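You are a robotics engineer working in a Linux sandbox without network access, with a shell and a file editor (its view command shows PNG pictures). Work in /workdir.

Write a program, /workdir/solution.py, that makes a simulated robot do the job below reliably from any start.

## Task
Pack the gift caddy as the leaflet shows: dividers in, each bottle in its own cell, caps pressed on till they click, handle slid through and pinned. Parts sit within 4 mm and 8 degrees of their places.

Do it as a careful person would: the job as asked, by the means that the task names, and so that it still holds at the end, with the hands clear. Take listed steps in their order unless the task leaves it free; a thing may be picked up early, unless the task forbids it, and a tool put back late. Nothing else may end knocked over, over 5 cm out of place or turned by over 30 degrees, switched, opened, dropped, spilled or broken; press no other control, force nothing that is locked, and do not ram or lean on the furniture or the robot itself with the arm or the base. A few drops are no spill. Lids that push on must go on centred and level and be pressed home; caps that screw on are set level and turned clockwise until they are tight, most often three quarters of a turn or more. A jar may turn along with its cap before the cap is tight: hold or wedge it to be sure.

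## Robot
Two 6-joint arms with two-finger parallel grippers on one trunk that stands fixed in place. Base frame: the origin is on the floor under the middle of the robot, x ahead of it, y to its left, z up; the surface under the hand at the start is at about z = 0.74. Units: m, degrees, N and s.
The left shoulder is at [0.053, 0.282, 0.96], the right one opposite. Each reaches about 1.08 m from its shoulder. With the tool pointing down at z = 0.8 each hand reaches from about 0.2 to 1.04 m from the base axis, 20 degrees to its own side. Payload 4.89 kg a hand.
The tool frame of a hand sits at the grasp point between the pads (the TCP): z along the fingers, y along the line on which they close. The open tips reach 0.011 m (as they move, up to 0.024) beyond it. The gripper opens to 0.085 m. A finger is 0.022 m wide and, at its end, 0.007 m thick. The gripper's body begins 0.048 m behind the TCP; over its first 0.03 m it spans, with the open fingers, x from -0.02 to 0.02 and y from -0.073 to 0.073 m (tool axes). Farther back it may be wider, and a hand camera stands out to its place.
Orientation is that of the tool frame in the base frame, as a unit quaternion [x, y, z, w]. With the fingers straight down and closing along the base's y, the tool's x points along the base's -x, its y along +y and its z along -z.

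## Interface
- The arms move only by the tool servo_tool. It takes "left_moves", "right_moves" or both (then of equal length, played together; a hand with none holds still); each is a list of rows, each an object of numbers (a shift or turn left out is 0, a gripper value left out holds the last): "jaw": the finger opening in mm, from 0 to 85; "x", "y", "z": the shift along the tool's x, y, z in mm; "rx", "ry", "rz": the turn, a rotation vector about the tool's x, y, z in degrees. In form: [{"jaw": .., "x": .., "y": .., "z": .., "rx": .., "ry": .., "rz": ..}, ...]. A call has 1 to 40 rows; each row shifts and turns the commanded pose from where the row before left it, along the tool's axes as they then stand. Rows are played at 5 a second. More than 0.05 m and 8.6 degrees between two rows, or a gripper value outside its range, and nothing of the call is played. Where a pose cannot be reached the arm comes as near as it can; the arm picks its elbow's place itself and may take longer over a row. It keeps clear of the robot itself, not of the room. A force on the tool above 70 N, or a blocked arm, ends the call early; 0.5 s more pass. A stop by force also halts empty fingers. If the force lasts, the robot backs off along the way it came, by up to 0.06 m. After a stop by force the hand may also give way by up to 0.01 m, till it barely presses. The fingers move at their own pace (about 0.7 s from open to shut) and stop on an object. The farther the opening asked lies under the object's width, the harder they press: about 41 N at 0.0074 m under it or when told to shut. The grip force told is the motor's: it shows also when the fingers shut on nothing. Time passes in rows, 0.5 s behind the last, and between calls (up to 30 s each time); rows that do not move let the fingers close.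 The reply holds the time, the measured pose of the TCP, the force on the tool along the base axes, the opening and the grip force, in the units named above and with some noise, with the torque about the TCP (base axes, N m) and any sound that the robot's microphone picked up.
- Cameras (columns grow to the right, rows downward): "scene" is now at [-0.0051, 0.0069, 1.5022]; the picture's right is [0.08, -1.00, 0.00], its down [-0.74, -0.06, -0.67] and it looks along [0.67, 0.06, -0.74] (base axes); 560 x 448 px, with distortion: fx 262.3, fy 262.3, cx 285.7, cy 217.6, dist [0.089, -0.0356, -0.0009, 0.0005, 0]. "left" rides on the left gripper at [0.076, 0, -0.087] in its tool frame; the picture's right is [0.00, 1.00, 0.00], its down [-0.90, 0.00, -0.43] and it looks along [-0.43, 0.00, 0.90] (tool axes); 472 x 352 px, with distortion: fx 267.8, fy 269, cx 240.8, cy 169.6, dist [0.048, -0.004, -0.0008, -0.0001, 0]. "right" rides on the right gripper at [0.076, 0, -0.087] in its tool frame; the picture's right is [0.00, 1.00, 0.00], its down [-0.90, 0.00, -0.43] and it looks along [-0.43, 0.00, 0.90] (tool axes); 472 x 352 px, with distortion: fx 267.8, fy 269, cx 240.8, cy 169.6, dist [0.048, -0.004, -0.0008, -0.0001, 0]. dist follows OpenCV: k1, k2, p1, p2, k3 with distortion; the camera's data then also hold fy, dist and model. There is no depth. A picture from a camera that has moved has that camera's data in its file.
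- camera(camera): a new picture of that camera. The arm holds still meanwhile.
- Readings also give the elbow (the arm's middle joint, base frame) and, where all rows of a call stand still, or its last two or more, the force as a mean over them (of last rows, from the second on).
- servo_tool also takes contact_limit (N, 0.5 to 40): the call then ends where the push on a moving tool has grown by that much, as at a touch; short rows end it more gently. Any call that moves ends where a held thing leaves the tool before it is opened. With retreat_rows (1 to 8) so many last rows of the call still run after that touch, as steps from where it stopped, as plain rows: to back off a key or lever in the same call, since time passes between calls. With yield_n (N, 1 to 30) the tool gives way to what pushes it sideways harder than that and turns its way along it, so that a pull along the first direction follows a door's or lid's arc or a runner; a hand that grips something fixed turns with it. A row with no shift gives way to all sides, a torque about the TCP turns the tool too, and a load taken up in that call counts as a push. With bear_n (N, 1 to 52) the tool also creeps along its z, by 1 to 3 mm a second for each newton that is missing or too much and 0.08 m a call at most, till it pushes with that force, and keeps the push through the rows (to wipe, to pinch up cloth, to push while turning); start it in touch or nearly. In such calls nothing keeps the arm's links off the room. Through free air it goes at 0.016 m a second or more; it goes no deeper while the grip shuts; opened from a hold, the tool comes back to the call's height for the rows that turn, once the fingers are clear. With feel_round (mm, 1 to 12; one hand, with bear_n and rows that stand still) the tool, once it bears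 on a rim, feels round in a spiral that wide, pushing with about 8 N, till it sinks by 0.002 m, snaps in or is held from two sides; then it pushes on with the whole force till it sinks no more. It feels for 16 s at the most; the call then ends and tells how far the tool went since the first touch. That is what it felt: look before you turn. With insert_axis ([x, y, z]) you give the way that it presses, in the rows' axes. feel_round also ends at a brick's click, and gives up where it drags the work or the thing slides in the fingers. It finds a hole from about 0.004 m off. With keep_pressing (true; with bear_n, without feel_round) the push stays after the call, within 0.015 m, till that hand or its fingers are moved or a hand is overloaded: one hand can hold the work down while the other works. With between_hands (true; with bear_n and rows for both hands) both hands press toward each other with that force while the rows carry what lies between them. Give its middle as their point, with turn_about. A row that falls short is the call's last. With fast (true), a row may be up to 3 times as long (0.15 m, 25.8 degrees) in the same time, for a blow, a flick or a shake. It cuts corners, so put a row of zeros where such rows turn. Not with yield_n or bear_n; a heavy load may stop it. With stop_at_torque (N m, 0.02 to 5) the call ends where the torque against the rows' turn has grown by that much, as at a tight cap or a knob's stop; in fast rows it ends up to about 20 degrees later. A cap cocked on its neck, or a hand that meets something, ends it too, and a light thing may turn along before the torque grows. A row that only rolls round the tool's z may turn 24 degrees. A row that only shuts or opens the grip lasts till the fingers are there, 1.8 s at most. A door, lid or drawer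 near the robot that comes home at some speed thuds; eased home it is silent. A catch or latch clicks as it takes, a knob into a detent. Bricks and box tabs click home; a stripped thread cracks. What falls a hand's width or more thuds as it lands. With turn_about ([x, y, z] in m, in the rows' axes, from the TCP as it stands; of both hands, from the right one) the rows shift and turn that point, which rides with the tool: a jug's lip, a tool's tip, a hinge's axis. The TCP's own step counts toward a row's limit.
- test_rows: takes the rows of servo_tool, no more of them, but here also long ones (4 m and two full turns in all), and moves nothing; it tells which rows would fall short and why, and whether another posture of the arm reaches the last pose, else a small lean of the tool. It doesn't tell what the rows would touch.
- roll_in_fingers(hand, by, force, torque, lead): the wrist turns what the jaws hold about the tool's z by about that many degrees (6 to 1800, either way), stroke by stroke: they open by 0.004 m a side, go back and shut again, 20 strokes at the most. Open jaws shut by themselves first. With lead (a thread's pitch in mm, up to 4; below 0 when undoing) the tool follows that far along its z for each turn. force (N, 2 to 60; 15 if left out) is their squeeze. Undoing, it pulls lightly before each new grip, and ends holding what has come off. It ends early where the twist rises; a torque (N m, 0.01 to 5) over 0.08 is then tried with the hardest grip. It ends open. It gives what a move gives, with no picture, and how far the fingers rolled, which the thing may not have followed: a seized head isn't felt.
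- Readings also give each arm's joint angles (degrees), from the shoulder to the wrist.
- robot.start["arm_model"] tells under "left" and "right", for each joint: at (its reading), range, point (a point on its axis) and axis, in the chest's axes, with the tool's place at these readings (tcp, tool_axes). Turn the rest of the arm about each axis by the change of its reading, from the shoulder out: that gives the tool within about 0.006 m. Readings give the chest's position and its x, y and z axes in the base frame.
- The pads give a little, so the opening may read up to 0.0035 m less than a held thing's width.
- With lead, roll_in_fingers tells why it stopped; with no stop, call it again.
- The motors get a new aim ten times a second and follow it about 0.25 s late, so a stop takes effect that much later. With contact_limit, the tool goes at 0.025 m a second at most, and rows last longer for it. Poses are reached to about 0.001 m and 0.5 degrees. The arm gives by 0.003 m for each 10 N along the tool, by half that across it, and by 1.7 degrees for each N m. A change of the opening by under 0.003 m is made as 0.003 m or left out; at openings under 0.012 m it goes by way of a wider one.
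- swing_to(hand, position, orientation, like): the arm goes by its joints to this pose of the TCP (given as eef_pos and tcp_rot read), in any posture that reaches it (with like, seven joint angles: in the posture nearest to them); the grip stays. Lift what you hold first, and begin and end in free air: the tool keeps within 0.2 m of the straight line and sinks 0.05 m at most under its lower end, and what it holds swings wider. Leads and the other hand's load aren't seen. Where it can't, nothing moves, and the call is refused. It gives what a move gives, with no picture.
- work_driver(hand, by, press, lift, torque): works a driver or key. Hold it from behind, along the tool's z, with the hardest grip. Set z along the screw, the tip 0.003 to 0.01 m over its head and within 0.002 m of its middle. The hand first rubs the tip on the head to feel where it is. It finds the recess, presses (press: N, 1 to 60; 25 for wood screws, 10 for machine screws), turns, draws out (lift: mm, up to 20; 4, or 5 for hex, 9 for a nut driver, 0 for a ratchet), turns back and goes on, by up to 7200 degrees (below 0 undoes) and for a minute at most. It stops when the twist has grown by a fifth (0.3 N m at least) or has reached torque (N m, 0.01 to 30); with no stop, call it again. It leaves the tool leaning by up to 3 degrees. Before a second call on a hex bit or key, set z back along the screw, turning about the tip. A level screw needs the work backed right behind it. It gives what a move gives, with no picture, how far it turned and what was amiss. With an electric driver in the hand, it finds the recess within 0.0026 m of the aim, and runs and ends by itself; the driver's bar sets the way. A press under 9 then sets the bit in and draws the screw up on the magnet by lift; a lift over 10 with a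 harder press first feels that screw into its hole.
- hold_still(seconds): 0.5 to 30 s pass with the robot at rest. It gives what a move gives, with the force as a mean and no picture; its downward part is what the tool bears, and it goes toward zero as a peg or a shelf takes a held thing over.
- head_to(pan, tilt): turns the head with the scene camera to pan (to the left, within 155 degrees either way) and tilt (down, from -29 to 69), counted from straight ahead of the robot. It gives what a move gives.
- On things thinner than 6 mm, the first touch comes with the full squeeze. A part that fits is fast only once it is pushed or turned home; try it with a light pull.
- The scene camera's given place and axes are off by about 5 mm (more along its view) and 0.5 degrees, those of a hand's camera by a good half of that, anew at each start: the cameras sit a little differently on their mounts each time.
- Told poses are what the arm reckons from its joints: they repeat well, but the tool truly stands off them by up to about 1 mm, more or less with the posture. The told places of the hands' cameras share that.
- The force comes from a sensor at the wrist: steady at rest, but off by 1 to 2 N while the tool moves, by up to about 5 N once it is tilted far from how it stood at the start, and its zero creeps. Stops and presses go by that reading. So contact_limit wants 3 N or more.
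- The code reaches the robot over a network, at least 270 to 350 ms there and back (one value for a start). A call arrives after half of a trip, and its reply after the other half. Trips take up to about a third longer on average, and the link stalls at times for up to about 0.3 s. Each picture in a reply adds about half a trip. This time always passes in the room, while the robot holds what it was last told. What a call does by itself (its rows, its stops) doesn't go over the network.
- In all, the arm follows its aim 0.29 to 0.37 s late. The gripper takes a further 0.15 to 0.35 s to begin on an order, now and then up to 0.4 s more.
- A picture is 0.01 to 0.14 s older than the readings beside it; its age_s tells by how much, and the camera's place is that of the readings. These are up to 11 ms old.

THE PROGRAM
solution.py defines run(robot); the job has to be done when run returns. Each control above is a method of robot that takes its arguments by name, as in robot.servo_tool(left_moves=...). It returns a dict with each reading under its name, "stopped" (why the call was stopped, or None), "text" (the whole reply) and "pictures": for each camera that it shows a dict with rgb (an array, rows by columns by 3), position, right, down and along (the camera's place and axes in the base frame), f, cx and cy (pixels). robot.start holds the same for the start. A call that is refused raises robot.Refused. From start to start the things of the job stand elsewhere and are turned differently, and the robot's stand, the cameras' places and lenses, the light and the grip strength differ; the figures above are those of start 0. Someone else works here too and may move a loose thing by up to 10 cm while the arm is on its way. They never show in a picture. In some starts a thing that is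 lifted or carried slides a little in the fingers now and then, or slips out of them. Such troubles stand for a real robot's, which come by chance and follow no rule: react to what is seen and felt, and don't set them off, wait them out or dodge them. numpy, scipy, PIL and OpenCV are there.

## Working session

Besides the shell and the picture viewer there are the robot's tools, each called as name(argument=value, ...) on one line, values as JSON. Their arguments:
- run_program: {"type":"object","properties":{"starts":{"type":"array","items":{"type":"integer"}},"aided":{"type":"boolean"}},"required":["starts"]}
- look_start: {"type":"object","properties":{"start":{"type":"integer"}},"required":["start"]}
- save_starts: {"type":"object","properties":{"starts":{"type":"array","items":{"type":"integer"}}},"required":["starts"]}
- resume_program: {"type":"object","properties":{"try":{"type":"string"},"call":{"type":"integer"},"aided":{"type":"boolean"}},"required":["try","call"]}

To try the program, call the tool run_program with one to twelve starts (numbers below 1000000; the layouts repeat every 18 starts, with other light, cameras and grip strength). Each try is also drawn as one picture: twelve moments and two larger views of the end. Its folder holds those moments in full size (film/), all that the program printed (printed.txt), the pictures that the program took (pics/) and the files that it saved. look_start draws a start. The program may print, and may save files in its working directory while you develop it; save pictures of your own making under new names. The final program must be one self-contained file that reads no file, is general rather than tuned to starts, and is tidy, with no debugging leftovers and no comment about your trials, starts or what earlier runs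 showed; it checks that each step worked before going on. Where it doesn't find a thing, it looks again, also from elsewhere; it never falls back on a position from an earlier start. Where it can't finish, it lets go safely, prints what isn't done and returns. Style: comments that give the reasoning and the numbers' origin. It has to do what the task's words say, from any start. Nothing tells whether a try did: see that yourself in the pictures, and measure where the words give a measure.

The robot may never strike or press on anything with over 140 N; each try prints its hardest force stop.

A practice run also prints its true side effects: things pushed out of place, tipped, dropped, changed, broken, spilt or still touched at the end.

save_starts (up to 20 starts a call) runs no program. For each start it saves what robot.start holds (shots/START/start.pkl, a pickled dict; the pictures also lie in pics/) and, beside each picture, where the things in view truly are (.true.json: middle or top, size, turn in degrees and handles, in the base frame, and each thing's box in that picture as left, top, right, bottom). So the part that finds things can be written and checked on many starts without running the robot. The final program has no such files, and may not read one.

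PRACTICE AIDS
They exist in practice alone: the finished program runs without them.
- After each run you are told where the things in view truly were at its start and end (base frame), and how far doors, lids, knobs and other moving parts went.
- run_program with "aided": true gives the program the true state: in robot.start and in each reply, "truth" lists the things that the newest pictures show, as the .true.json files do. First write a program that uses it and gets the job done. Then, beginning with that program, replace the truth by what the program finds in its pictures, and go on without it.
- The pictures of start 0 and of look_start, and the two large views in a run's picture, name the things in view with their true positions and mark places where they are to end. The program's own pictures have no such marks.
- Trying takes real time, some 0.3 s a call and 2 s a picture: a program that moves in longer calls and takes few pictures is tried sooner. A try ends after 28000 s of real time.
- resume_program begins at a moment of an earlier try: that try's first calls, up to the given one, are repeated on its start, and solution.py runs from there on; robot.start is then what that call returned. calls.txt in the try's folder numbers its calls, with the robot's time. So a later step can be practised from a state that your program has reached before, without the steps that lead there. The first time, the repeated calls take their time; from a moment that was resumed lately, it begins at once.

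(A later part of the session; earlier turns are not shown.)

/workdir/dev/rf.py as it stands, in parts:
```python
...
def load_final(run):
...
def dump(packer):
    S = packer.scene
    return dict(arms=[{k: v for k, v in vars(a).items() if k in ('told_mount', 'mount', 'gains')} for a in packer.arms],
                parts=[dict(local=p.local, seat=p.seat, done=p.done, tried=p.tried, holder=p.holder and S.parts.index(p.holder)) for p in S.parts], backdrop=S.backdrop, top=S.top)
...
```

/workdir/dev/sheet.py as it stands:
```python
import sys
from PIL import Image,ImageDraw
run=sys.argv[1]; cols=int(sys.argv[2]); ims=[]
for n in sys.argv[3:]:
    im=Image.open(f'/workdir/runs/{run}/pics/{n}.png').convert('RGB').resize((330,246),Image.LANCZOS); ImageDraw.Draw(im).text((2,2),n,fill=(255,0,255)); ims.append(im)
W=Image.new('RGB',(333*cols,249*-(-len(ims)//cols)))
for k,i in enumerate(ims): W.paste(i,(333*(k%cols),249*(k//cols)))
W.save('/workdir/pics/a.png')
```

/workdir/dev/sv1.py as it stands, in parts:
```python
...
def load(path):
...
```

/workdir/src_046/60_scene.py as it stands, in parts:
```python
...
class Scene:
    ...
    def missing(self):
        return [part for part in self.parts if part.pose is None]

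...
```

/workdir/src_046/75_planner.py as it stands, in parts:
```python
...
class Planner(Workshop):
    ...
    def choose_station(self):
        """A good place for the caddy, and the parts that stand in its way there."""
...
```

```bash
cd /workdir && sed -n 1,420p src/80_job.py
```

```text
# ---------------------------------------------------------------------------
# Handling the parts
# ---------------------------------------------------------------------------

class Handler(Planner):

    # Slacks for fitting the caddy: for the arms' own errors alone, and for a push as well.
    UNMOVED = (1.5, 1.5, 1.5, 0.3, 0.3, 0.3)
    PUSHED = (6.0, 6.0, 2.0, 0.4, 0.4, 4.0)

    # -- seeing

    def see_where_it_lies(self, part, view):
        """Correct a part's place from close by; tells by how much."""
        before = part.pose
        # A divider in the rack is seen edge-on, the rack itself plainly.
        anchor = part.holder or part
        fit = self.scene.fit_on_table(anchor, [view], 8.0)
        if fit.share < anchor.kind.shows:
            anchor.pose = None
            raise Failed(f"the {anchor.name} is not where it was")
        anchor.pose = fit.pose
        if anchor is not part:
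            part.pose = self.scene.fit(part, [view], (0.5, 1.5, 0, 0, 0, 1)).pose
        if part.kind is CAP_KIND and wrong_way_round(part.pose, view):
            part.pose = part.pose @ shift(z=CAP_HEIGHT) @ turn(y=180.0)
            raise Failed("a cap lies the other way round")
        return max(gap(before, part.pose))

    def see_askew(self, arm, part):
        """Measure a divider that may be tilted in any way, from close by and from three sides."""
        other, middle, views = self.other(arm), part.pose @ shift(z=DIVIDER_HEIGHT / 2), []
        obstacles = self.scene.obstacles().add_arm(other, other.pose, other.joints)
        for dip, yaw in itertools.product((60, 35), (0, 45, -45, 90, -90, 135, -135)):
            pose = arm.aimed(middle[:3, 3], yaw, dip, 240.0)
            new = len(views) < 3 and all((pose @ arm.mount)[:3, 2] @ view.pose[:3, 2] < 0.85 for view in views)
            if new and self.comfort(arm, [pose], 85, obstacles) > 20.0 and self.route(arm, pose, 85.0):
                self.travel(arm, pose, 85.0)
                views.append(arm.look())
                views[-1].hands.append((hand_shape(other.jaw), other.pose))
        for slack in [(4, 4, 4, 7, 5, 4)] * 3 + [(2, 2, 2, 3, 2, 2)]:
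            fit = self.scene.fit(part, views, slack, middle)
            if fit.share < 0.5:
                if part.holder is None:
                    part.pose = None
                raise Failed(f"the {part.name} is not where it was")
            part.pose = fit.pose
        # Only from so near do the slots, a tenth of its edges, tell for sure which way up it is.
        flipped = self.scene.fit(part, views, slack, middle, part.pose @ shift(z=DIVIDER_HEIGHT) @ turn(x=180.0))
        if flipped.share > fit.share + 0.03:
            part.pose = flipped.pose

    def caddy_in(self, view, slack):
        fit = self.scene.fit(self.scene.caddy, [view], slack)
        return fit if fit.share > 0.55 else None

    def views_of_caddy(self, arm, watcher, slack):
        """A picture from each hand; the caddy in both ties the second to the first.

        The working hand may see just a few edges, along which a fit can slide.  So it is
        the watcher that tells whether the caddy has moved.
        """
        caddy, own, whole = self.scene.caddy, arm.look(), None
        if watcher:
            side = watcher.look()
            side.hands.append((hand_shape(arm.jaw), arm.pose))
            whole = self.caddy_in(side, self.PUSHED)
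        # Shifted along itself, it still meets up to 0.7 of its edges; a fresh survey settles that doubt.
        sure = whole and whole.share > 0.72
        # The two arms differ by less than 3 mm and 0.8 degrees.
        if sure and np.greater(gap(whole.pose, caddy.pose), (3.0, 0.8)).any():
            caddy.pose = whole.pose
        fit = self.caddy_in(own, self.UNMOVED if whole else slack)
        if not sure and (fit is None or watcher and not self.setbacks):
            raise Failed("the caddy is not where it was")
        # A mere glimpse shows that it is still there, but gets its heading wrong by half a degree.
        if fit and fit.count > 70:
            caddy.pose = fit.pose
        if not whole:
            return [own]
        side.pose = caddy.pose @ inverse(whole.pose) @ side.pose
        return [own, side]

    def see_load(self, arm, views):
        """Measure how the part sits in the fingers: it can shift and swing only between the pads."""
        part, pads = arm.load, arm.pose @ shift(z=reach_of_tips(arm.jaw) - 8.0)
        give, slide = 1.0 if len(views) > 1 else 0.3, 6.0 + 3.0 * self.setbacks
        near = self.scene.fit(part, views, (give, 0.3, give, 0.15, 0.15, 0.15), pads)
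        # A slide in the fingers is believed only if it fits plainly better.
        far = self.scene.fit(part, views, (slide / 2, 0.3, slide, 0.3, slide, 0.3), pads, raised(part.pose, -3.0))
        fit = far if far.share > near.share + 0.2 / len(views) else near
        if part in self.scene.dividers and len(views) > 1 and fit.share < 0.7:
            # Held near its end, a divider can swing much farther, and a fallen one may have been taken askew.
            swung = [self.scene.fit(part, views, (14, 0, 14, 0, 4, 0), pads,
                                    pads @ turn(y=swing) @ inverse(pads) @ part.pose) for swing in range(-42, 43, 6)]
            fit = max([fit] + swung, key=lambda option: option.share + 0.15 * (option is fit))
        if fit.share < min(part.kind.shows, 0.5):
            raise Failed(f"the {part.name} has shifted in the fingers")
        part.pose = fit.pose
        note("    hold vs grip", six(arm.hold @ arm.grip.pose))  #dev

    # -- taking and leaving

    def close_on(self, arm, part, grip):
        tool = part.pose @ grip.pose
        arm.move(drawn_back(tool, 32.0))
        if arm.feel([tool], 10.0):
            raise Failed(f"the fingers met something beside the {part.name}")
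        arm.set_jaw(0.0)
        note("  grasp", six(inverse(tool) @ arm.pose), "w", round(arm.width, 1), arm.force)  #dev
        # The pads give, so the opening may read up to 3.5 mm less than the width.
        if not max(grip.width - 4.0, 0.5 * grip.width) < arm.width < grip.width + 2.0:
            arm.set_jaw(grip.width + self.OPENING)
            raise Failed(f"the fingers missed the {part.name}")
        # The pads centre the part between them; along them it stays as it stood.
        miss = (inverse(tool) @ arm.pose)[:3, 3]
        arm.load, arm.grip = part, grip
        part.holder, part.local = arm, shift(-miss[0], 0.0, -miss[2]) @ inverse(grip.pose)

    def grasp(self, arm, part, grip):
        """Look at a part from close by, then take it and lift it clear."""
        self.make_room(arm)
        for _ in range(3):
            self.travel(arm, drawn_back(part.pose @ grip.pose, self.HOVER), grip.width + self.OPENING)
            if self.scene.askew(part) or self.see_where_it_lies(part, arm.look()) < 4.0:
                break
        bare, fallen = arm.force[2], self.scene.askew(part)
        self.close_on(arm, part, grip)
        if fallen:
            arm.feel([self.scene.straightened(part) @ inverse(arm.hold)], 8.0, 2.0)
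        taken = arm.pose
        # Even the full caddy weighs less than this limit.
        caught = arm.feel([raised(taken, 25.0)], 18.0)
        # A free divider reads as 1.8 N at most; jammed in its slot, it lifts the rack (3 N) along.
        if caught or part in self.scene.dividers and bare - arm.force[2] > 2.3:
            arm.feel([taken], 8.0)
            self.release(arm, None, None)
            raise Failed(f"the {part.name} is caught on something")

    def release(self, arm, holder, pose):
        part, arm.load = arm.load, None
        part.put(holder, pose)
        arm.set_jaw(arm.grip.width + part.kind.play)

    def put_down(self, arm, pose):
        self.travel(arm, raised(pose, 20.0) @ inverse(arm.hold))
        # If the picture is of no help, the touch will do.
        with contextlib.suppress(Failed):
            self.see_load(arm, [arm.look()])
        arm.feel([raised(pose, height) @ inverse(arm.hold) for height in (10.0, -3.0)], 4.0, 2.0)
        note("  down", six(inverse(pose) @ arm.load.pose), arm.force)  #dev
        self.release(arm, None, pose)
        arm.move(raised(arm.pose, self.HOVER))

    def places_near(self, part, rest, trouble=lambda x, y: 0.0):
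        x0, y0 = part.pose[:2, 3]
        return itertools.islice(self.scene.free_places(
            part, rest, lambda x, y, yaw: math.hypot(x - x0, y - y0) + trouble(x, y)), 1500)

    def relocate(self, part, good, places=None):
        """Carry a part to the nearest place that is `good` and that a hand can manage."""
        carrier = self.carriers(part)
        for goal in places or self.places_near(part, part.kind.rest):
            way = good(goal) and carrier(goal)
            if way:
                arm, grip, part.pose, goal = way
                note("relocate", part.name, goal[:2, 3], round(heading(goal)), arm.name)  #dev
                self.grasp(arm, part, grip)
                self.put_down(arm, goal)
                self.see_where_it_lies(part, arm.look())
                return
        raise Failed(f"the {part.name} cannot be brought to a better place")

    def clear_round(self, part):
        """If one loose neighbour keeps the fingers from a part, carry that away."""
        for other in self.scene.bottles + self.scene.caps + [self.scene.handle, self.scene.pin]:
            loose = other is not part and other.holder is None and other.pose is not None
            # The open fingers reach 73 mm to each side.
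            if loose and apart(part.body, other.body) < 80.0:
                with self.scene.supposing({other: None}):
                    freed = self.picks(part)
                if freed and self.picks(other):
                    self.relocate(other, lambda pose: apart(part.body, (other.kind.shape, pose)) > 80.0)
                    return

    def lay_ready(self, part):
        """Unless a fallen part lies so that a hand can stand it up, lay it so."""
        obstacles = self.scene.obstacles(part)

        def room(pose):
            return max(self.best_pick(arm, part, pose, grip, obstacles)[0]
                       for arm in self.arms for grip in part.kind.raising)

        if room(part.pose) < 5.0:
            self.relocate(part, lambda pose: room(pose) > 10.0, self.places_near(part, part.kind.lying))

    def drag(self, part):
        """Draw a fallen divider 35 mm toward open table, with the shut fingertips bearing lightly on it."""
        obstacles, middle = self.scene.obstacles(part), place(part.pose, (0, 0, DIVIDER_HEIGHT / 2))
        way = max((shift(*place(twin, (17.5, 0, 0))) for twin in ALL_ROUND), key=lambda half: sum(
            obstacles.gap(part.kind.shape, moved @ part.pose) for moved in (half, half @ half)))
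        for arm, twin in itertools.product(self.nearest_arms(part.pose), ALL_ROUND):
            tool = shift(*middle) @ twin @ pointing_down() @ shift(z=-reach_of_tips(0.0))
            if self.comfort(arm, [tool, way @ way @ tool], 0, obstacles) > 3.0:
                note("drag", arm.name, 2 * way[:2, 3])  #dev
                self.make_room(arm)
                self.travel(arm, raised(tool, 40.0), 0.0)
                arm.feel([tool], 4.0, 2.0)
                arm.play(line(arm.pose, way @ way @ arm.pose, 3.0), bear_n=4.0)
                arm.move(raised(arm.pose, self.HOVER))
                return

    def pick_up_fallen(self, part):
        """Take a divider in any way that it can be taken."""
        picks = self.picks(part)
        if not picks:
            self.drag(part)
            part.put(None, None)
            raise Failed(f"the {part.name} lay where no hand can take it")
        arm, grip, part.pose = picks[0]
        note("pick up", arm.name, part.kind.spare.index(grip))  #dev
        self.grasp(arm, part, grip)

    def hand_over(self, giver):
        part, taker = giver.load, self.other(giver)
        tool, pose, grip = self.meeting(giver)
        note("hand over", giver.name, grip in part.kind.grips)  #dev
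        part.local = inverse(tool) @ pose
        self.make_room(giver)
        self.travel(giver, tool)
        self.see_askew(taker, part)
        # The room between the hands was planned with 18 mm to spare: 4 degrees at the wrist.
        if max(gap(pose, part.pose)) > 4.0:
            return
        self.travel(taker, drawn_back(part.pose @ grip.pose, self.HOVER), grip.width + self.OPENING)
        self.close_on(taker, part, grip)
        giver.load = None
        giver.set_jaw(giver.grip.width + self.OPENING)
        giver.move(giver.pose @ shift(z=-self.HOVER))

    def set_aside(self, arm):
        """Put the load on the table, away from the caddy: someone may have moved that by 100 mm."""
        part, caddy = arm.load, self.scene.caddy
        obstacles = self.scene.obstacles(part)

        def nearness(x, y):
            if part is caddy or caddy.pose is None:
                return 0.0
            return 4.0 * max(300.0 - math.dist((x, y), caddy.pose[:2, 3]), 0.0)

        # A fallen part that is held from the side cannot be stood up in that grip.
        rest = part.kind.lying if part.kind.raising and arm.grip.pose[2, 2] > -0.5 else part.kind.rest
        for goal in self.places_near(part, rest, nearness):
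            room, goal = self.best_pick(arm, part, goal, arm.grip, obstacles)
            if room > 8.0 and self.route(arm, raised(goal, 20.0) @ inverse(arm.hold)):
                note("set aside", part.name, goal[:2, 3], round(heading(goal)), arm.name)  #dev
                self.put_down(arm, goal)
                return
        raise Failed(f"there is no place for the {part.name}")

    def settle_caddy(self):
        """Unless the hands have room round the caddy as it stands, bring it to where they have."""
        scene = self.scene
        if scene.caddy.pose is None:
            raise Failed("the caddy is not to be seen")
        if self.serves(scene.caddy.pose, {}, 6.0):
            return
        station, in_the_way = self.choose_station()
        for part in list(in_the_way):
            self.relocate(part, lambda pose: apart((CADDY, station), (part.kind.shape, pose)) > 40.0
                          and self.serves(station, {**in_the_way, part: pose}))
            del in_the_way[part]
        self.relocate(scene.caddy, lambda pose: True, [station])

    # -- packing

    def post_watcher(self, arm, part, grip):
        """Bring the other hand's camera round to the side, if it is needed and has room."""
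        watcher = self.other(arm)
        if part.kind.watched:
            for pose in self.lookouts(arm, part, grip)[:6]:
                with contextlib.suppress(Failed):
                    self.travel(watcher, pose, 85.0)
                    return watcher
            self.park(watcher)
        return None

    def align(self, arm, watcher, slack):
        """Look at the load and at what takes it; gives the tool's poses on the way in."""
        part, scene = arm.load, self.scene
        views = self.views_of_caddy(arm, watcher, slack)
        if part.base is not scene.caddy:
            fit = scene.fit(part.base, views, (2, 2, 0.5, 0, 0, 0))
            # If hardly any of it is in sight, it is where it was measured when it went in.
            if fit.expected > 25:
                if fit.share < 0.5:
                    raise Failed(f"the {part.base.name} is not in its place")
                part.base.pose = fit.pose
        self.see_load(arm, views)
        note("  off", six(inverse(part.base.pose @ part.seat) @ part.pose))  #dev
        tools = [pose @ inverse(arm.hold) for pose in part.way_in(part.seat)]
        obstacles = scene.obstacles(part)
        if min(obstacles.gap(hand_shape(arm.jaw), tool) for tool in tools) < 0.0:
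            raise Failed(f"the hand has no room to put the {part.name} in")
        return tools

    def push_home(self, arm, tools, search):
        """Slide the load from the gate through its entry; tells whether it got in."""
        part = arm.load
        inward = unit((tools[-1] - tools[-2])[:3, 3])
        tools = tools[:-1] + [shift(*(part.kind.beyond * inward)) @ tools[-1]]
        # Slowly where it enters and where it ends, so that a stop comes in time.
        steps = [3.0] + [2.0] * (len(tools) - 3) + [5.0, 2.0]
        poses = [pose for a, b, step in zip([arm.pose] + tools, tools, steps) for pose in line(a, b, step)]
        for _ in range(5):
            before = part.short_by
            stopped = arm.play(poses, contact_limit=part.kind.push)
            note("  end", six(inverse(part.base.pose @ part.seat) @ part.pose), arm.force)  #dev
            if not stopped or part.short_by < 3.0:
                break
            poses = poses[min(range(len(poses)), key=lambda k: sum(gap(poses[k], arm.pose))):]
            # A mere graze lets it go on at the next push.
            if part.short_by > before - 1.5:
                if not search:
                    break
                search, start = False, arm.pose
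                arm.play([arm.pose] * 2, bear_n=10.0, feel_round=4.0,
                         insert_axis=(inward @ arm.pose[:3, :3]).tolist())
                moved = (arm.pose - start)[:3, 3]
                poses = [shift(*(moved - inward * (moved @ inward))) @ pose for pose in poses
                         if (pose - arm.pose)[:3, 3] @ inward > 0.0] or [arm.pose]
                note("  felt", moved)  #dev
        # Far beyond its seat, it has gone past the hole.
        return -8.0 < part.short_by < part.kind.enough

    def slide(self, arm, swing, short_by, step):
        """Slide the handle, swung by so much about the near gable's hole, till it is `short_by` from home."""
        part, middle = arm.load, (GABLE_IN + GABLE_OUT) / 2.0
        seat = part.base.pose @ part.seat
        attitude = shift(*-seat[:3, 3]) @ seat @ turn(0.0, *swing)
        for _ in range(8):
            # At a stop the hand gives way to the hole, and so shows where that really is.
            before = part.short_by
            hole = place(part.pose, (before - middle, 0.0, 0.0))
            goal = shift(*hole) @ attitude @ shift(x=middle - short_by) @ inverse(arm.hold)
            stopped = arm.feel([goal], part.kind.push, step)
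            note("  end", six(inverse(seat) @ part.pose), arm.force)  #dev
            if not stopped or abs(part.short_by - before) < 1.5 or part.short_by < 3.0:
                return

    def thread(self, arm, tools):
        """Put the handle from the gate through both gables; tells whether its tip got into the far one."""
        part = arm.load
        if arm.feel(tools[:2], part.kind.push, 2.0):
            return False
        # The tip meets the far gable 32 mm from home.  Its taper finds the hole from 3 mm off,
        # and a swing of 1.3 degrees moves it as far.
        for swing in ((0, 0), (1.3, 0), (-1.3, 0), (0, 1.3), (0, -1.3), (1, 1), (-1, -1), (1, -1), (-1, 1)):
            self.slide(arm, swing, 38.0, 5.0)
            self.slide(arm, swing, -part.kind.beyond, 2.0)
            if part.short_by < part.kind.enough:
                return True
        self.slide(arm, (0, 0), 167.0, 5.0)
        return False

    def back_out(self, arm, tools):
        """Take the load out the way it came, so gently that the caddy (3.5 N) stays down."""
        for _ in range(3):
            nearest = min(range(len(tools)), key=lambda k: sum(gap(tools[k], arm.pose)))
            if not arm.feel(tools[max(nearest - 1, 1):0:-1], 4.0):
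                arm.move(tools[0])
                return
        part = arm.load
        self.release(arm, None, None)
        raise Failed(f"the {part.name} is stuck")

    def draw_out(self, arm, part):
        """Take the handle back out of the near gable."""
        arm.move(drawn_back(part.pose @ arm.grip.pose, self.HOVER), jaw=arm.grip.width + self.OPENING)
        self.close_on(arm, part, arm.grip)
        self.slide(arm, (0, 0), 167.0, 5.0)
        self.back_out(arm, [pose @ inverse(arm.hold) for pose in part.way_in(part.seat)])

    def insert(self, arm, watcher):
        part, kind = arm.load, arm.load.kind
        gate = len(kind.way) - 1
        for attempt in range(4):
            tools = self.align(arm, watcher, self.PUSHED)
            arm.move(*tools[:2])
            try:
                if not arm.feel(tools[2:gate + 1], 8.0):
                    # At the gate a cap hides the bottle's mouth, and a second look adds nothing.
                    # For the others it shows little of the caddy, which is given little slack.
                    if kind is not CAP_KIND:
                        tools = self.align(arm, watcher, self.UNMOVED)
                    # What has to find a round hole may feel for it, once looking alone has failed.
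                    search = attempt > 0 and kind in (CAP_KIND, PIN_KIND)
                    if (self.thread(arm, tools[gate:]) if kind is HANDLE_KIND
                            else self.push_home(arm, tools[gate:], search)):
                        self.release(arm, part.base, part.base.pose @ part.seat)
                        arm.move(shift(*(-4.0 * part.pose[:3, :3] @ kind.inward)) @ raised(arm.pose, self.HOVER))
                        return
            finally:
                if arm.load:
                    self.back_out(arm, tools)
        raise Failed(f"the {part.name} does not go in")

    def see_seated(self, arm, part, watcher):
        """Measure a part that has been let go in its place; tells how far it stands proud."""
        views = self.views_of_caddy(arm, watcher, self.PUSHED)
        fit = self.scene.fit_in_seat(part, views)
        if fit.share < part.kind.shows:
            part.put(None, None)
            raise Failed(f"the {part.name} is not in its place")
        part.pose = fit.pose
        note("  seated", part.name, six(inverse(part.base.pose @ part.seat) @ part.pose))  #dev
        return part.short_by
```

```bash
cd /workdir; ls runs/046_start151/pics | sed -n 1,110p | grep png | tr '\n' ' '; python3 dev/sheet.py 046_start151 3 029_right 037_right 042_right 046_left 047_right 050_right; sed -n 420,604p src/80_job.py
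```

```text
000_left.png 000_right.png 000_scene.png 002_left.png 003_right.png 006_left.png 007_right.png 009_left.png 010_right.png 013_left.png 014_right.png 016_left.png 017_right.png 020_left.png 021_right.png 024_left.png 025_right.png 029_right.png 037_right.png 042_right.png 046_left.png 047_right.png 049_left.png 050_right.png 053_left.png 054_right.png 056_left.png 057_right.png 060_left.png 061_right.png 063_left.png 064_right.png 067_left.png 068_right.png 072_left.png 073_right.png 075_left.png 076_right.png 078_left.png 079_right.png 082_left.png 083_right.png 085_left.png 086_right.png 089_left.png 090_right.png 092_left.png 093_right.png 097_left.png 098_right.png 100_left.png 101_right.png 103_left.png 104_right.png 106_left.png 
    def press(self, arm, part, force):
        """Press a part home with the shut fingertips: in the grip the pads slide from 25 N on."""
        inward, crown = part.pose[:3, :3] @ part.kind.inward, place(part.pose, part.kind.crown)
        # The hand keeps the attitude in which it brought the part, as that has room.
        above, tips = arm.pose, place(arm.pose, np.r_[pad(0.0, -1), pad(0.0, 1)])
        tips = tips[tips[:, 2] < tips[:, 2].min() + 8.0]
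        foremost = tips[tips @ inward > (tips @ inward).max() - 1.0].mean(0)

        def at(depth):
            return shift(*(crown - foremost + depth * inward)) @ above

        arm.move(at(-40.0), jaw=0.0)
        arm.move(at(-8.0))
        rest = arm.force
        arm.feel([at(max(part.short_by, 0.0) + 4.0)], min(force, 8.0), 2.0)
        # The arm gives, so that each of these steps adds only some 4 to 8 N.
        for _ in range(14):
            pushed = (rest - arm.force) @ inward
            note("  press", round((arm.pose - at(0))[:3, 3] @ inward, 1), arm.force, arm.clicked)  #dev
            if arm.clicked or force <= 8.0 or pushed > force:
                break
            arm.feel([shift(*(2.5 * inward)) @ arm.pose], 20.0, 1.5)
        arm.move(at(-20.0), above)


# ---------------------------------------------------------------------------
# The job
# ---------------------------------------------------------------------------

class Packer(Handler):

    ATTEMPTS = 6

    def fetch(self, part):
        """Take a part so that it can be packed, moving it or the caddy first if need be."""
        if self.scene.askew(part):
            arm = self.nearest_arms(part.pose)[0]
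            self.make_room(arm)
            self.see_askew(arm, part)
        plan = self.plan(part, part.pose)
        if plan is None:
            # The full caddy weighs 13 N and is hard to hold, so it is moved only at need.
            if self.roomiest_seat(part)[0] <= 2.0:
                self.settle_caddy()
            if not self.picks(part):
                self.clear_round(part)
            if part in self.scene.dividers and self.plan(part, part.pose) is None:
                self.pick_up_fallen(part)
                self.reconsider(part)
                return
            if part.kind.raising and part.pose[2, 2] < 0.9:
                self.lay_ready(part)
            if self.plan(part, part.pose) is None:
                self.relocate(part, lambda pose: self.plan(part, pose, 6.0))
            plan = self.plan(part, part.pose)
        if plan is None:
            raise Failed(f"no hand can pack the {part.name}")
        arm, grip, part.pose, part.seat = plan
        self.grasp(arm, part, grip)

    def reconsider(self, part):
        """Find the way in for a divider that was picked up anyhow, or kept in the hand through a setback.

        If it sits so that the hand has no room between the gables, the other hand takes it afresh.
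        """
        for _ in range(6):
            arm = part.holder
            held = types.SimpleNamespace(width=arm.grip.width, pose=inverse(arm.hold))
            room, seat = self.best_seat(arm, part, held, self.scene.obstacles(part))
            if arm.grip in part.kind.grips and room > 0.5:
                part.seat = seat
                self.make_room(arm)
                return
            if self.roomiest_seat(part)[0] > 2.0:
                self.hand_over(arm)
            else:
                self.settle_caddy()
        raise Failed(f"neither hand has room to put the {part.name} in")

    def bring(self, part):
        """Put a part in; gives the hand that did it and the one that watches."""
        if part.holder in self.arms:
            self.reconsider(part)
        else:
            self.fetch(part)
        arm, part.tried = part.holder, True
        self.travel(arm, part.way_in(part.seat)[0] @ inverse(arm.hold))
        watcher = self.post_watcher(arm, part, arm.grip)
        self.insert(arm, watcher)
        return arm, watcher

    def revisit(self, part):
        """Go back over a part that is in its place already, but has not been checked or pressed."""
        _, seat, arm, grip = self.roomiest_seat(part)
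        if seat is None:
            raise Failed(f"no hand can reach the {part.name}")
        part.seat, arm.grip = seat, grip
        self.make_room(arm)
        self.travel(arm, raised(part.way_in(seat)[-1] @ grip.pose, self.HOVER), grip.width + part.kind.play)
        return arm, self.post_watcher(arm, part, grip)

    def choose_cap(self, part):
        """Caps are all alike, so one that has fallen or is hemmed in is left till the others are gone."""
        for other in [part] + self.scene.caps:
            if other.holder is None and other.pose is not None:
                part.pose, other.pose = other.pose, part.pose
                if self.plan(part, part.pose):
                    return
                part.pose, other.pose = other.pose, part.pose

    def pack(self, part):
        if part.kind is CAP_KIND and part.holder is None:
            self.choose_cap(part)
        for thing in (part.base, part):
            if thing.pose is None:
                raise Failed(f"the {thing.name} is not to be seen")
        arm, watcher = self.revisit(part) if part.holder is part.base else self.bring(part)
        proud = self.see_seated(arm, part, watcher)
        if part.kind is HANDLE_KIND and proud > part.kind.enough + 3.0:
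            # It hangs in one gable only, and a push would not find the other's hole.
            self.draw_out(arm, part)
            self.insert(arm, watcher)
            proud = self.see_seated(arm, part, watcher)
        if part.kind is CAP_KIND:
            # Push fits take up to 45 N.
            self.press(arm, part, 52.0)
            if not any(arm.clicked for arm in self.arms):
                raise Failed("a cap does not click")
        else:
            if proud > 1.5 and part.kind.crown:
                self.press(arm, part, part.kind.push)
                proud = self.see_seated(arm, part, watcher)
            # The job allows 4 mm; a little is kept back for the measurement.
            if proud > 3.5:
                raise Failed(f"the {part.name} is not right home")
        part.done = True

    def clear_hands(self, keep=()):
        """Put down what is held, but for the parts to `keep`, and take both hands out of the way."""
        for arm in self.arms:
            if not self.route(arm, self.parking(arm)):
                arm.feel([raised(arm.pose, self.HOVER)], 8.0)
        for arm in self.arms:
            if arm.load and arm.load not in keep:
                self.make_room(arm)
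                self.set_aside(arm)
        self.make_room(self.arms[0])
        self.park(self.arms[0])

    def persist(self, step):
        """Do a step; after each setback, look at everything anew and try again."""
        for arm in self.arms:
            arm.clicked = False
        for self.setbacks in range(self.ATTEMPTS):
            try:
                if self.setbacks:
                    # A divider would not stand on the table.
                    self.clear_hands(keep=self.scene.dividers)
                    self.survey()
                return step()
            except (Failed, self.robot.Refused) as trouble:
                print(f"Setback: {trouble}.")
                note("TROUBLE", trouble)  #dev
                dev_look(self)  #dev
        raise Failed(f"a step failed {self.ATTEMPTS} times")

    def steps(self):
        packing = [functools.partial(self.pack, part) for part in self.scene.parts if part.base]
        # If the caddy has been moved meanwhile, it is best carried back before the bottles are in.
        return [self.survey, self.settle_caddy, *packing[:3], self.settle_caddy, *packing[3:], self.clear_hands]


def run(robot):
    packer = Packer(robot)
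    try:
        for step in packer.steps():
            checkpoint(packer)  #dev
            packer.persist(step)
    except Failed as trouble:
        print(f"Giving up, as {trouble}.")
        with contextlib.suppress(Failed, robot.Refused):
            packer.clear_hands()
    undone = [part.name for part in packer.scene.parts if part.base and not part.done]
    print("Not packed: " + ", ".join(undone) + "." if undone else "The caddy is packed.")
```

View /workdir/pics/a.png

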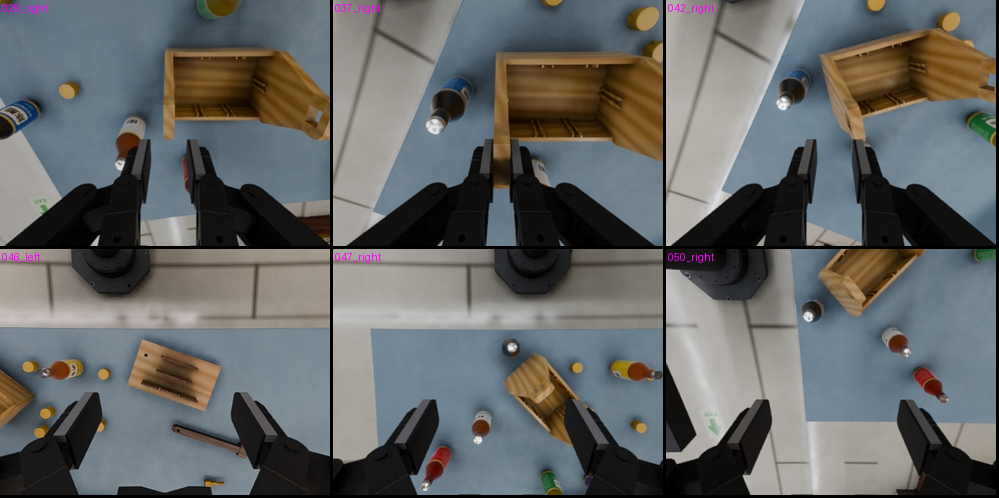

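save_starts(starts=[151])

```text
shots/151: start.pkl, pics/000_scene.true.json, pics/000_right.true.json, pics/000_left.true.json
```

```bash
cd /workdir && cat dev/h30.py; cat dev/rf.py; cat src/75_planner.py; python3 dev/sheet.py 046_start151 3 000_scene 003_right 007_right 010_right 014_right 025_right
```

```text
from rf import *
run='040_start137'
P=load_final(run); S=P.scene
print([p.name for p in S.missing()],six(S.caddy.pose),[six(inverse(a.told_mount)@a.mount) for a in P.arms])
pickle.dump(dump(P),open(f'/workdir/runs/{run}/state01_call22.pkl','wb'))
pickle.dump([('start',{},{k:v for k,v in P.robot.start.items() if k!='pictures'})],open(f'/workdir/runs/{run}/readings.pkl','wb'))
"""load a run of the final build (no log.pkl) from its pics + shots/START/start.pkl"""
import sys,json,os,re
sys.path.insert(0,'/workdir/dev')
from rl import *
def picture(run,name):
    p=json.load(open(f'/workdir/runs/{run}/pics/{name}.json')); p['rgb']=np.array(Image.open(f'/workdir/runs/{run}/pics/{name}.png').convert('RGB')); return p
class Fake: pass
def load_final(run):
    r=Fake(); r.start=pickle.load(open(f"/workdir/shots/{run.split('start')[1]}/start.pkl",'rb')); P=Packer(r)
    names=[os.path.basename(f)[:-5] for f in sorted(glob.glob(f'/workdir/runs/{run}/pics/*t.json'))][:16]
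    views=[]
    for a in P.arms:
        pics=[picture(run,n) for n in names if n.endswith(a.name)]
        told=inverse(a.pose)@told_pose(pics[0])
        a.calibrate([(told_pose(p)@inverse(told),p) for p in pics]); views+=[a.view(p)[1] for p in pics[1:]]
    S=P.scene; s=Survey(views); S.identify(s); S.backdrop=s.backdrop(S.bodies()); S.top=s.top(S.bodies())
    return P
def dump(packer):
    S = packer.scene
    return dict(arms=[{k: v for k, v in vars(a).items() if k in ('told_mount', 'mount', 'gains')} for a in packer.arms],
                parts=[dict(local=p.local, seat=p.seat, done=p.done, tried=p.tried, holder=p.holder and S.parts.index(p.holder)) for p in S.parts], backdrop=S.backdrop, top=S.top)
def restore(packer, d):
    S = packer.scene
    for a, v in zip(packer.arms, d['arms']): vars(a).update(v)
    for p, v in zip(S.parts, d['parts']): vars(p).update(v); p.holder = None if v['holder'] is None else S.parts[v['holder']]
    S.backdrop, S.top = d['backdrop'], d['top']
def packer_at(run,step):
    r=Fake(); r.start=pickle.load(open(f'/workdir/runs/{run}/readings.pkl','rb'))[0][2]; P=Packer(r)
    restore(P,pickle.load(open(glob.glob(f'/workdir/runs/{run}/state{step:02d}*')[0],'rb'))); return P
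def view_of(P,run,name,jaw=85):
    a=P.arms[name.endswith('right')]; a.width=jaw; a.pose,v=a.view(picture(run,name)); return v
if __name__=='__main__':
    # rf.py RUN STEP CALL x,y,yaw pic.. : write a checkpoint with everything before STEP packed
    run,step,call=sys.argv[1],int(sys.argv[2]),int(sys.argv[3]); P=load_final(run); S=P.scene
    print('missing',[p.name for p in S.missing()],[ (a.gains,six(inverse(a.told_mount)@a.mount)) for a in P.arms])
    S.caddy.pose=on_table(*map(float,sys.argv[4].split(',')))
    for p in [p for p in S.parts if p.base][:step-3]: p.put(p.base,p.base.pose@p.seat); p.done=p.tried=True
    f=S.fit_on_table(S.caddy,[view_of(P,run,n) for n in sys.argv[5:]],4.0); S.caddy.pose=f.pose; print(six(f.pose),f.share)
    pickle.dump(dump(P),open(f'/workdir/runs/{run}/state{step:02d}_call{call}.pkl','wb'))
    pickle.dump([('start',{},{k:v for k,v in P.robot.start.items() if k!='pictures'})],open(f'/workdir/runs/{run}/readings.pkl','wb'))


# ---------------------------------------------------------------------------
# Choosing hands, grips and places
# ---------------------------------------------------------------------------

class Planner(Workshop):

    def nearest_arms(self, pose):
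        return sorted((arm for arm in self.arms if not arm.load),
                      key=lambda arm: -arm.side * (pose[1, 3] - self.MIDDLE))

    def best_pick(self, arm, part, pose, grip, obstacles):
        """Of the sides from which a part at `pose` can be taken, the roomiest: (room, its pose)."""
        best, jaw = (-90.0, None), round(grip.width + self.OPENING)
        for twin in part.kind.twins:
            tool = pose @ twin @ grip.pose
            # The fingers lean 53 degrees at most, and close within 8 of level but on a leaning divider.
            handy = tool[2, 2] < -0.6 and (abs(tool[2, 1]) < 0.14 or part in self.scene.dividers)
            if handy and place(tool, hand_shape(jaw).corners)[:, 2].min() > TABLE:
                room = self.comfort(arm, [tool, drawn_back(tool, self.HOVER)], jaw, obstacles)
                # Of equally roomy ones, that with the camera toward the robot turns the wrist least.
                best = max(best, (min(room, 20.0) - tool[0, 0], pose @ twin), key=lambda option: option[0])
        return best

    def best_seat(self, arm, part, grip, obstacles):
        """Of the ways round that a part may go in, the one with most room: (room, seat)."""
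        best = (-90.0, None)
        for twin in part.kind.twins:
            poses = [pose @ grip.pose for pose in part.way_in(part.seat @ twin)[::-1]]
            if poses[0][2, 2] < -0.5:
                room = self.comfort(arm, poses, round(grip.width + part.kind.play), obstacles)
                best = max(best, (room, part.seat @ twin), key=lambda option: option[0])
        return best

    def roomiest_seat(self, part):
        """(room, seat, arm, grip) for the best way to put a part in, wherever it comes from."""
        obstacles = self.scene.obstacles(part)
        return max((self.best_seat(arm, part, grip, obstacles) + (arm, grip)
                    for arm in self.arms for grip in part.kind.grips), key=lambda way: way[0])

    def plan(self, part, pose, room=2.0):
        """(arm, grip, pose, seat) with which a part at `pose` can be taken, with `room`, and packed; or None."""
        obstacles = self.scene.obstacles(part)
        most, best = 2.0, None
        for arm, grip in itertools.product(self.nearest_arms(pose), part.kind.grips):
            taking, turned = self.best_pick(arm, part, pose, grip, obstacles)
            if taking > max(most, room):
                seating, seat = self.best_seat(arm, part, grip, obstacles)
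                if min(taking, seating) > most and self.reaches(arm, turned, grip):
                    most, best = min(taking, seating) + 0.5, (arm, grip, turned, seat)
                if most > 7.0:
                    break
        note("plan", part.name, round(most, 1), best and best[0].name)  #dev
        return best

    def lookouts(self, arm, part, grip):
        """Poses from which the other hand sees this one put a part in from the side, the best first."""
        watcher = self.other(arm)
        way = part.way_in(part.seat)
        gate = way[len(part.kind.way) - 1]
        tools = [pose @ grip.pose for pose in (gate, way[-1], way[0])]
        obstacles = self.scene.obstacles(part)
        for tool in tools:
            joints = arm.kinematics.posture(tool)
            obstacles.add_arm(arm, tool, arm.joints if joints is None else joints)
        edges = place(gate, part.kind.shape.edges[:, 0])
        edges = edges[:: len(edges) // 60]
        target = (edges.mean(0) + place(self.scene.caddy.pose, (0, 0, 110))) / 2.0
        screens = self.scene.bodies(part) + [(hand_shape(arm.jaw), tools[0])]
        options = []
        for yaw, dip, distance in itertools.product(range(0, 360, 15), (25, 40), (280, 340, 400)):
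            pose = watcher.aimed(target, yaw, dip, distance)
            eye = (pose @ watcher.mount)[:3, 3]
            across = abs(unit(edges.mean(0) - eye) @ tools[0][:3, 1])
            if across > 0.35:
                hidden = np.any([shape.hides(place(inverse(at), eye), place(inverse(at), edges), 1.0)
                                 for shape, at in screens], axis=0)
                worth = across * (1.0 - hidden.mean()) * 280.0 / distance
                room = self.comfort(watcher, [pose], 85, obstacles)
                if worth > 0.2 and room > 22.0:
                    # A setback may have been that the arms were in each other's way: room then counts too.
                    options.append((worth + 0.02 * self.setbacks * min(room, 35.0), pose))
        note("lookouts", len(options))  #dev
        return [pose for _, pose in sorted(options, key=lambda option: -option[0])]

    def serves(self, station, moved, spare=10.0):
        """Whether the rest of the job can be done with the caddy there and these parts moved."""
        scene = self.scene
        # Both arms bring bottles, so both must reach all cells with some range to spare.
        for arm, x in itertools.product(self.arms, (-GABLE_IN, GABLE_IN)):
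            over = station @ shift(x, 0, 260.0) @ turn(z=-heading(station)) @ pointing_down()
            if arm.kinematics.margin(arm.kinematics.posture(over)) < spare:
                return False
        with scene.supposing({scene.caddy: station, **moved}):
            for part in [scene.pin, scene.handle] + scene.dividers[::-1]:
                # Only the dividers go in while the bottles still stand about.
                gone = scene.dividers if part in scene.dividers else scene.dividers + scene.bottles + scene.caps
                # The room between the gables is the same everywhere; all else needs some to spare.
                obstacles = scene.obstacles(part, scene.caddy, *gone)
                with scene.supposing({scene.handle: station @ scene.handle.seat}):
                    if not part.done and self.best_seat(self.arms[0], part, part.kind.grips[0], obstacles)[0] < spare:
                        return False
        return True

    def picks(self, part):
        """(arm, grip, its pose) for each way to lift a part as it lies, the roomiest first."""
        obstacles = self.scene.obstacles(part)
        picks = [(arm, grip) + self.best_pick(arm, part, part.pose, grip, obstacles)
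                 for grip in (*part.kind.raising, *part.kind.spare) for arm in self.nearest_arms(part.pose)]
        return [(arm, grip, pose) for arm, grip, room, pose in sorted(picks, key=lambda pick: -min(pick[2], 12.0))
                if room > 3.0 and self.reaches(arm, pose, grip)]

    def meeting(self, giver):
        """How a hand can pass a divider to the other: (its tool's pose, the divider's, the other's grip).

        If it is in the way of the grip for packing, the other hand takes the far end, to pass it back.
        """
        part, held, taker = giver.load, inverse(giver.hold), self.other(giver)
        for grip, yaw, twin in itertools.product(part.kind.grips + part.kind.spare[-2:],
                                                 (0, 25, -25, 50, -50), part.kind.twins):
            # Well above the caddy, both hands lean alike, each toward its own shoulder.
            taken, pose = twin @ grip.pose, np.eye(4)
            axes = unit(np.array([taken[:3, 2] - held[:3, 2], taken[:3, 2] + held[:3, 2]]))
            pose[:3, :3] = Rotation.align_vectors([(0, giver.side, 0), (0, 0, -1)], axes)[0].as_matrix()
            pose = on_table(600.0, 0.0, yaw, 290.0) @ pose
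            joints = giver.kinematics.posture(pose @ held)
            if giver.kinematics.margin(joints) > 10.0:
                obstacles = self.scene.obstacles(part).add_arm(giver, pose @ held, joints, loaded=False)
                tools = [pose @ taken, drawn_back(pose @ taken, self.HOVER)]
                if self.comfort(taker, tools, round(grip.width + self.OPENING), obstacles) > 18.0:
                    return pose @ held, pose @ twin, grip
        raise Failed(f"the hands have no room to pass the {part.name}")

    def carriers(self, part):
        """A function that tells how a part can be carried to a goal: (arm, grip, from, to) or None."""
        picks = self.picks(part)
        if not picks:
            raise Failed(f"no hand can take the {part.name} where it is")

        def carrier(goal):
            around = self.scene.obstacles(part)
            for arm, grip, pose in picks:
                room, turned = self.best_pick(arm, part, goal, grip, around)
                if room > 6.0 and self.reaches(arm, turned, grip):
                    return arm, grip, pose, turned
            return None

        return carrier

    def choose_station(self):
        """A good place for the caddy, and the parts that stand in its way there."""
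        scene = self.scene
        carrier = self.carriers(scene.caddy)
        movable = [part for part in scene.bottles + scene.caps + [scene.pin]
                   if part.pose is not None and part.holder is None]
        shoulders = np.array([arm.kinematics.points[0, :2] for arm in self.arms])

        def trouble(x, y, yaw):
            """Handiest is the middle of the table, within 800 mm of both shoulders, the label toward them."""
            stretch = max(np.hypot(*(shoulders - (x, y)).T).max() - 800.0, 0.0)
            return math.hypot(x - 660, y - self.MIDDLE) + 0.5 * abs(wrap(yaw + 90)) + 30.0 * stretch

        for station in scene.free_places(scene.caddy, np.eye(4), trouble, movable):
            in_the_way = {part: None for part in movable if apart((CADDY, station), part.body) < 18.0}
            if self.serves(station, in_the_way):
                with scene.supposing(in_the_way):
                    if carrier(station):
                        return station, in_the_way
        raise Failed("there is no room to work round the caddy")
```

View /workdir/pics/a.png

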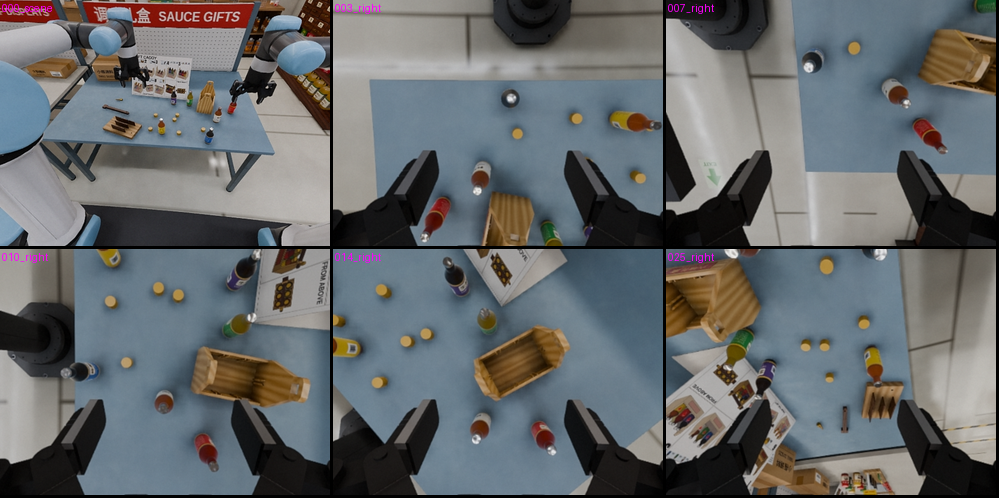

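```bash
cd /workdir && cat > dev/h31.py <<'E'
from rf import *
run='046_start151'
P=load_final(run); S=P.scene
print([p.name for p in S.missing()])
for p in S.parts: print(p.name, None if p.pose is None else six(p.pose))
t=json.load(open('/workdir/shots/151/pics/000_scene.true.json'))
for k in (t if isinstance(t,list) else t.get('things',t)): print(str(k)[:150])
st,way=P.choose_station(); print(six(st),[(p.name,six(p.pose)) for p in way])
pickle.dump(dump(P),open(f'/workdir/runs/{run}/state01_call22.pkl','wb'))
pickle.dump([('start',{},{k:v for k,v in P.robot.start.items() if k!='pictures'})],open(f'/workdir/runs/{run}/readings.pkl','wb'))
E
cd dev && python3 h31.py 2>&1 | tail -70
```

```text
[]
caddy [ 880.29 -170.23  740.      0.      0.    -11.06]
rack [ 624.16  345.18  740.     -0.     -0.   -108.97]
long divider [ 657.26  333.8   746.     -0.     -0.   -108.97]
short divider [ 591.06  356.56  746.     -0.     -0.   -108.97]
short divider [ 624.16  345.18  746.     -0.     -0.   -108.97]
blue bottle [ 553.98 -161.15  740.      0.      0.      0.  ]
green bottle [889.28 -59.65 740.     0.     0.     0.  ]
white bottle [ 730.86 -226.8   740.      0.      0.      0.  ]
purple bottle [896.67  51.75 740.     0.     0.     0.  ]
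red bottle [ 823.79 -330.37  740.      0.      0.      0.  ]
yellow bottle [605.07 104.17 740.     0.     0.     0.  ]
cap [620.46 175.63 740.     0.     0.     0.  ]
cap [749.87 160.67 740.     0.     0.     0.  ]
cap [602.62   2.55 740.     0.     0.     0.  ]
cap [715.61  34.96 740.     0.     0.     0.  ]
cap [762.44  18.8  740.     0.     0.     0.  ]
cap [ 639.64 -140.51  740.      0.      0.      0.  ]
handle [ 787.85  436.67  748.     -0.     -0.   -108.18]
pin [902.85 451.05 749.     0.     0.    90.69]
{'name': 'gift caddy', 'centre': [0.881, -0.169, 0.825], 'size': [0.156, 0.101, 0.17], 'yaw': -11.0, 'tilt': 0, 'foot_top_z': [0.74, 0.91], 'box': [33
{'name': 'long divider', 'centre': [0.657, 0.335, 0.771], 'size': [0.134, 0.004, 0.05], 'yaw': -109.0, 'tilt': 0, 'foot_top_z': [0.746, 0.796], 'box':
{'name': 'short divider', 'centre': [0.624, 0.346, 0.771], 'size': [0.088, 0.004, 0.05], 'yaw': -109.0, 'tilt': 0, 'foot_top_z': [0.746, 0.796], 'box'
{'name': 'short divider', 'centre': [0.591, 0.358, 0.771], 'size': [0.088, 0.004, 0.05], 'yaw': -109.0, 'tilt': 0, 'foot_top_z': [0.746, 0.796], 'box'
{'name': 'purple soy miniature', 'centre': [0.896, 0.053, 0.802], 'size': [0.04, 0.04, 0.124], 'yaw': 22.0, 'tilt': 0, 'foot_top_z': [0.74, 0.864], 'b
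{'name': 'red chilli oil miniature', 'centre': [0.825, -0.329, 0.802], 'size': [0.04, 0.04, 0.124], 'yaw': 110.0, 'tilt': 0, 'foot_top_z': [0.74, 0.86
{'name': 'yellow sesame oil miniature', 'centre': [0.605, 0.105, 0.802], 'size': [0.04, 0.04, 0.124], 'yaw': 171.0, 'tilt': 0, 'foot_top_z': [0.74, 0.
{'name': 'blue vinegar miniature', 'centre': [0.555, -0.16, 0.802], 'size': [0.04, 0.04, 0.124], 'yaw': 119.0, 'tilt': 0, 'foot_top_z': [0.74, 0.864],
{'name': 'green pepper oil miniature', 'centre': [0.89, -0.059, 0.802], 'size': [0.04, 0.04, 0.124], 'yaw': -150.0, 'tilt': 0, 'foot_top_z': [0.74, 0.
{'name': 'white rice wine miniature', 'centre': [0.732, -0.226, 0.802], 'size': [0.04, 0.04, 0.124], 'yaw': -63.0, 'tilt': 0, 'foot_top_z': [0.74, 0.8
{'name': 'caddy handle', 'centre': [0.788, 0.438, 0.748], 'size': [0.2, 0.032, 0.016], 'yaw': -108.0, 'tilt': 0, 'foot_top_z': [0.74, 0.756], 'box': [
{'name': 'handle pin', 'centre': [0.903, 0.452, 0.749], 'size': [0.018, 0.018, 0.052], 'yaw': 1.0, 'tilt': 90, 'foot_top_z': [0.74, 0.758], 'box': [19
{'name': 'gift cap', 'centre': [0.603, 0.004, 0.75], 'size': [0.025, 0.025, 0.02], 'yaw': 158.0, 'tilt': 0, 'foot_top_z': [0.74, 0.76], 'box': [300, 2
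{'name': 'gift cap', 'centre': [0.763, 0.02, 0.75], 'size': [0.025, 0.025, 0.02], 'yaw': 88.0, 'tilt': 0, 'foot_top_z': [0.74, 0.76], 'box': [298, 206
{'name': 'gift cap', 'centre': [0.621, 0.176, 0.75], 'size': [0.025, 0.025, 0.02], 'yaw': -178.0, 'tilt': 0, 'foot_top_z': [0.74, 0.76], 'box': [251, 
{'name': 'gift cap', 'centre': [0.716, 0.036, 0.75], 'size': [0.025, 0.025, 0.02], 'yaw': 129.0, 'tilt': 0, 'foot_top_z': [0.74, 0.76], 'box': [293, 2
[700. -60. 740.   0.   0. -15.] []
```

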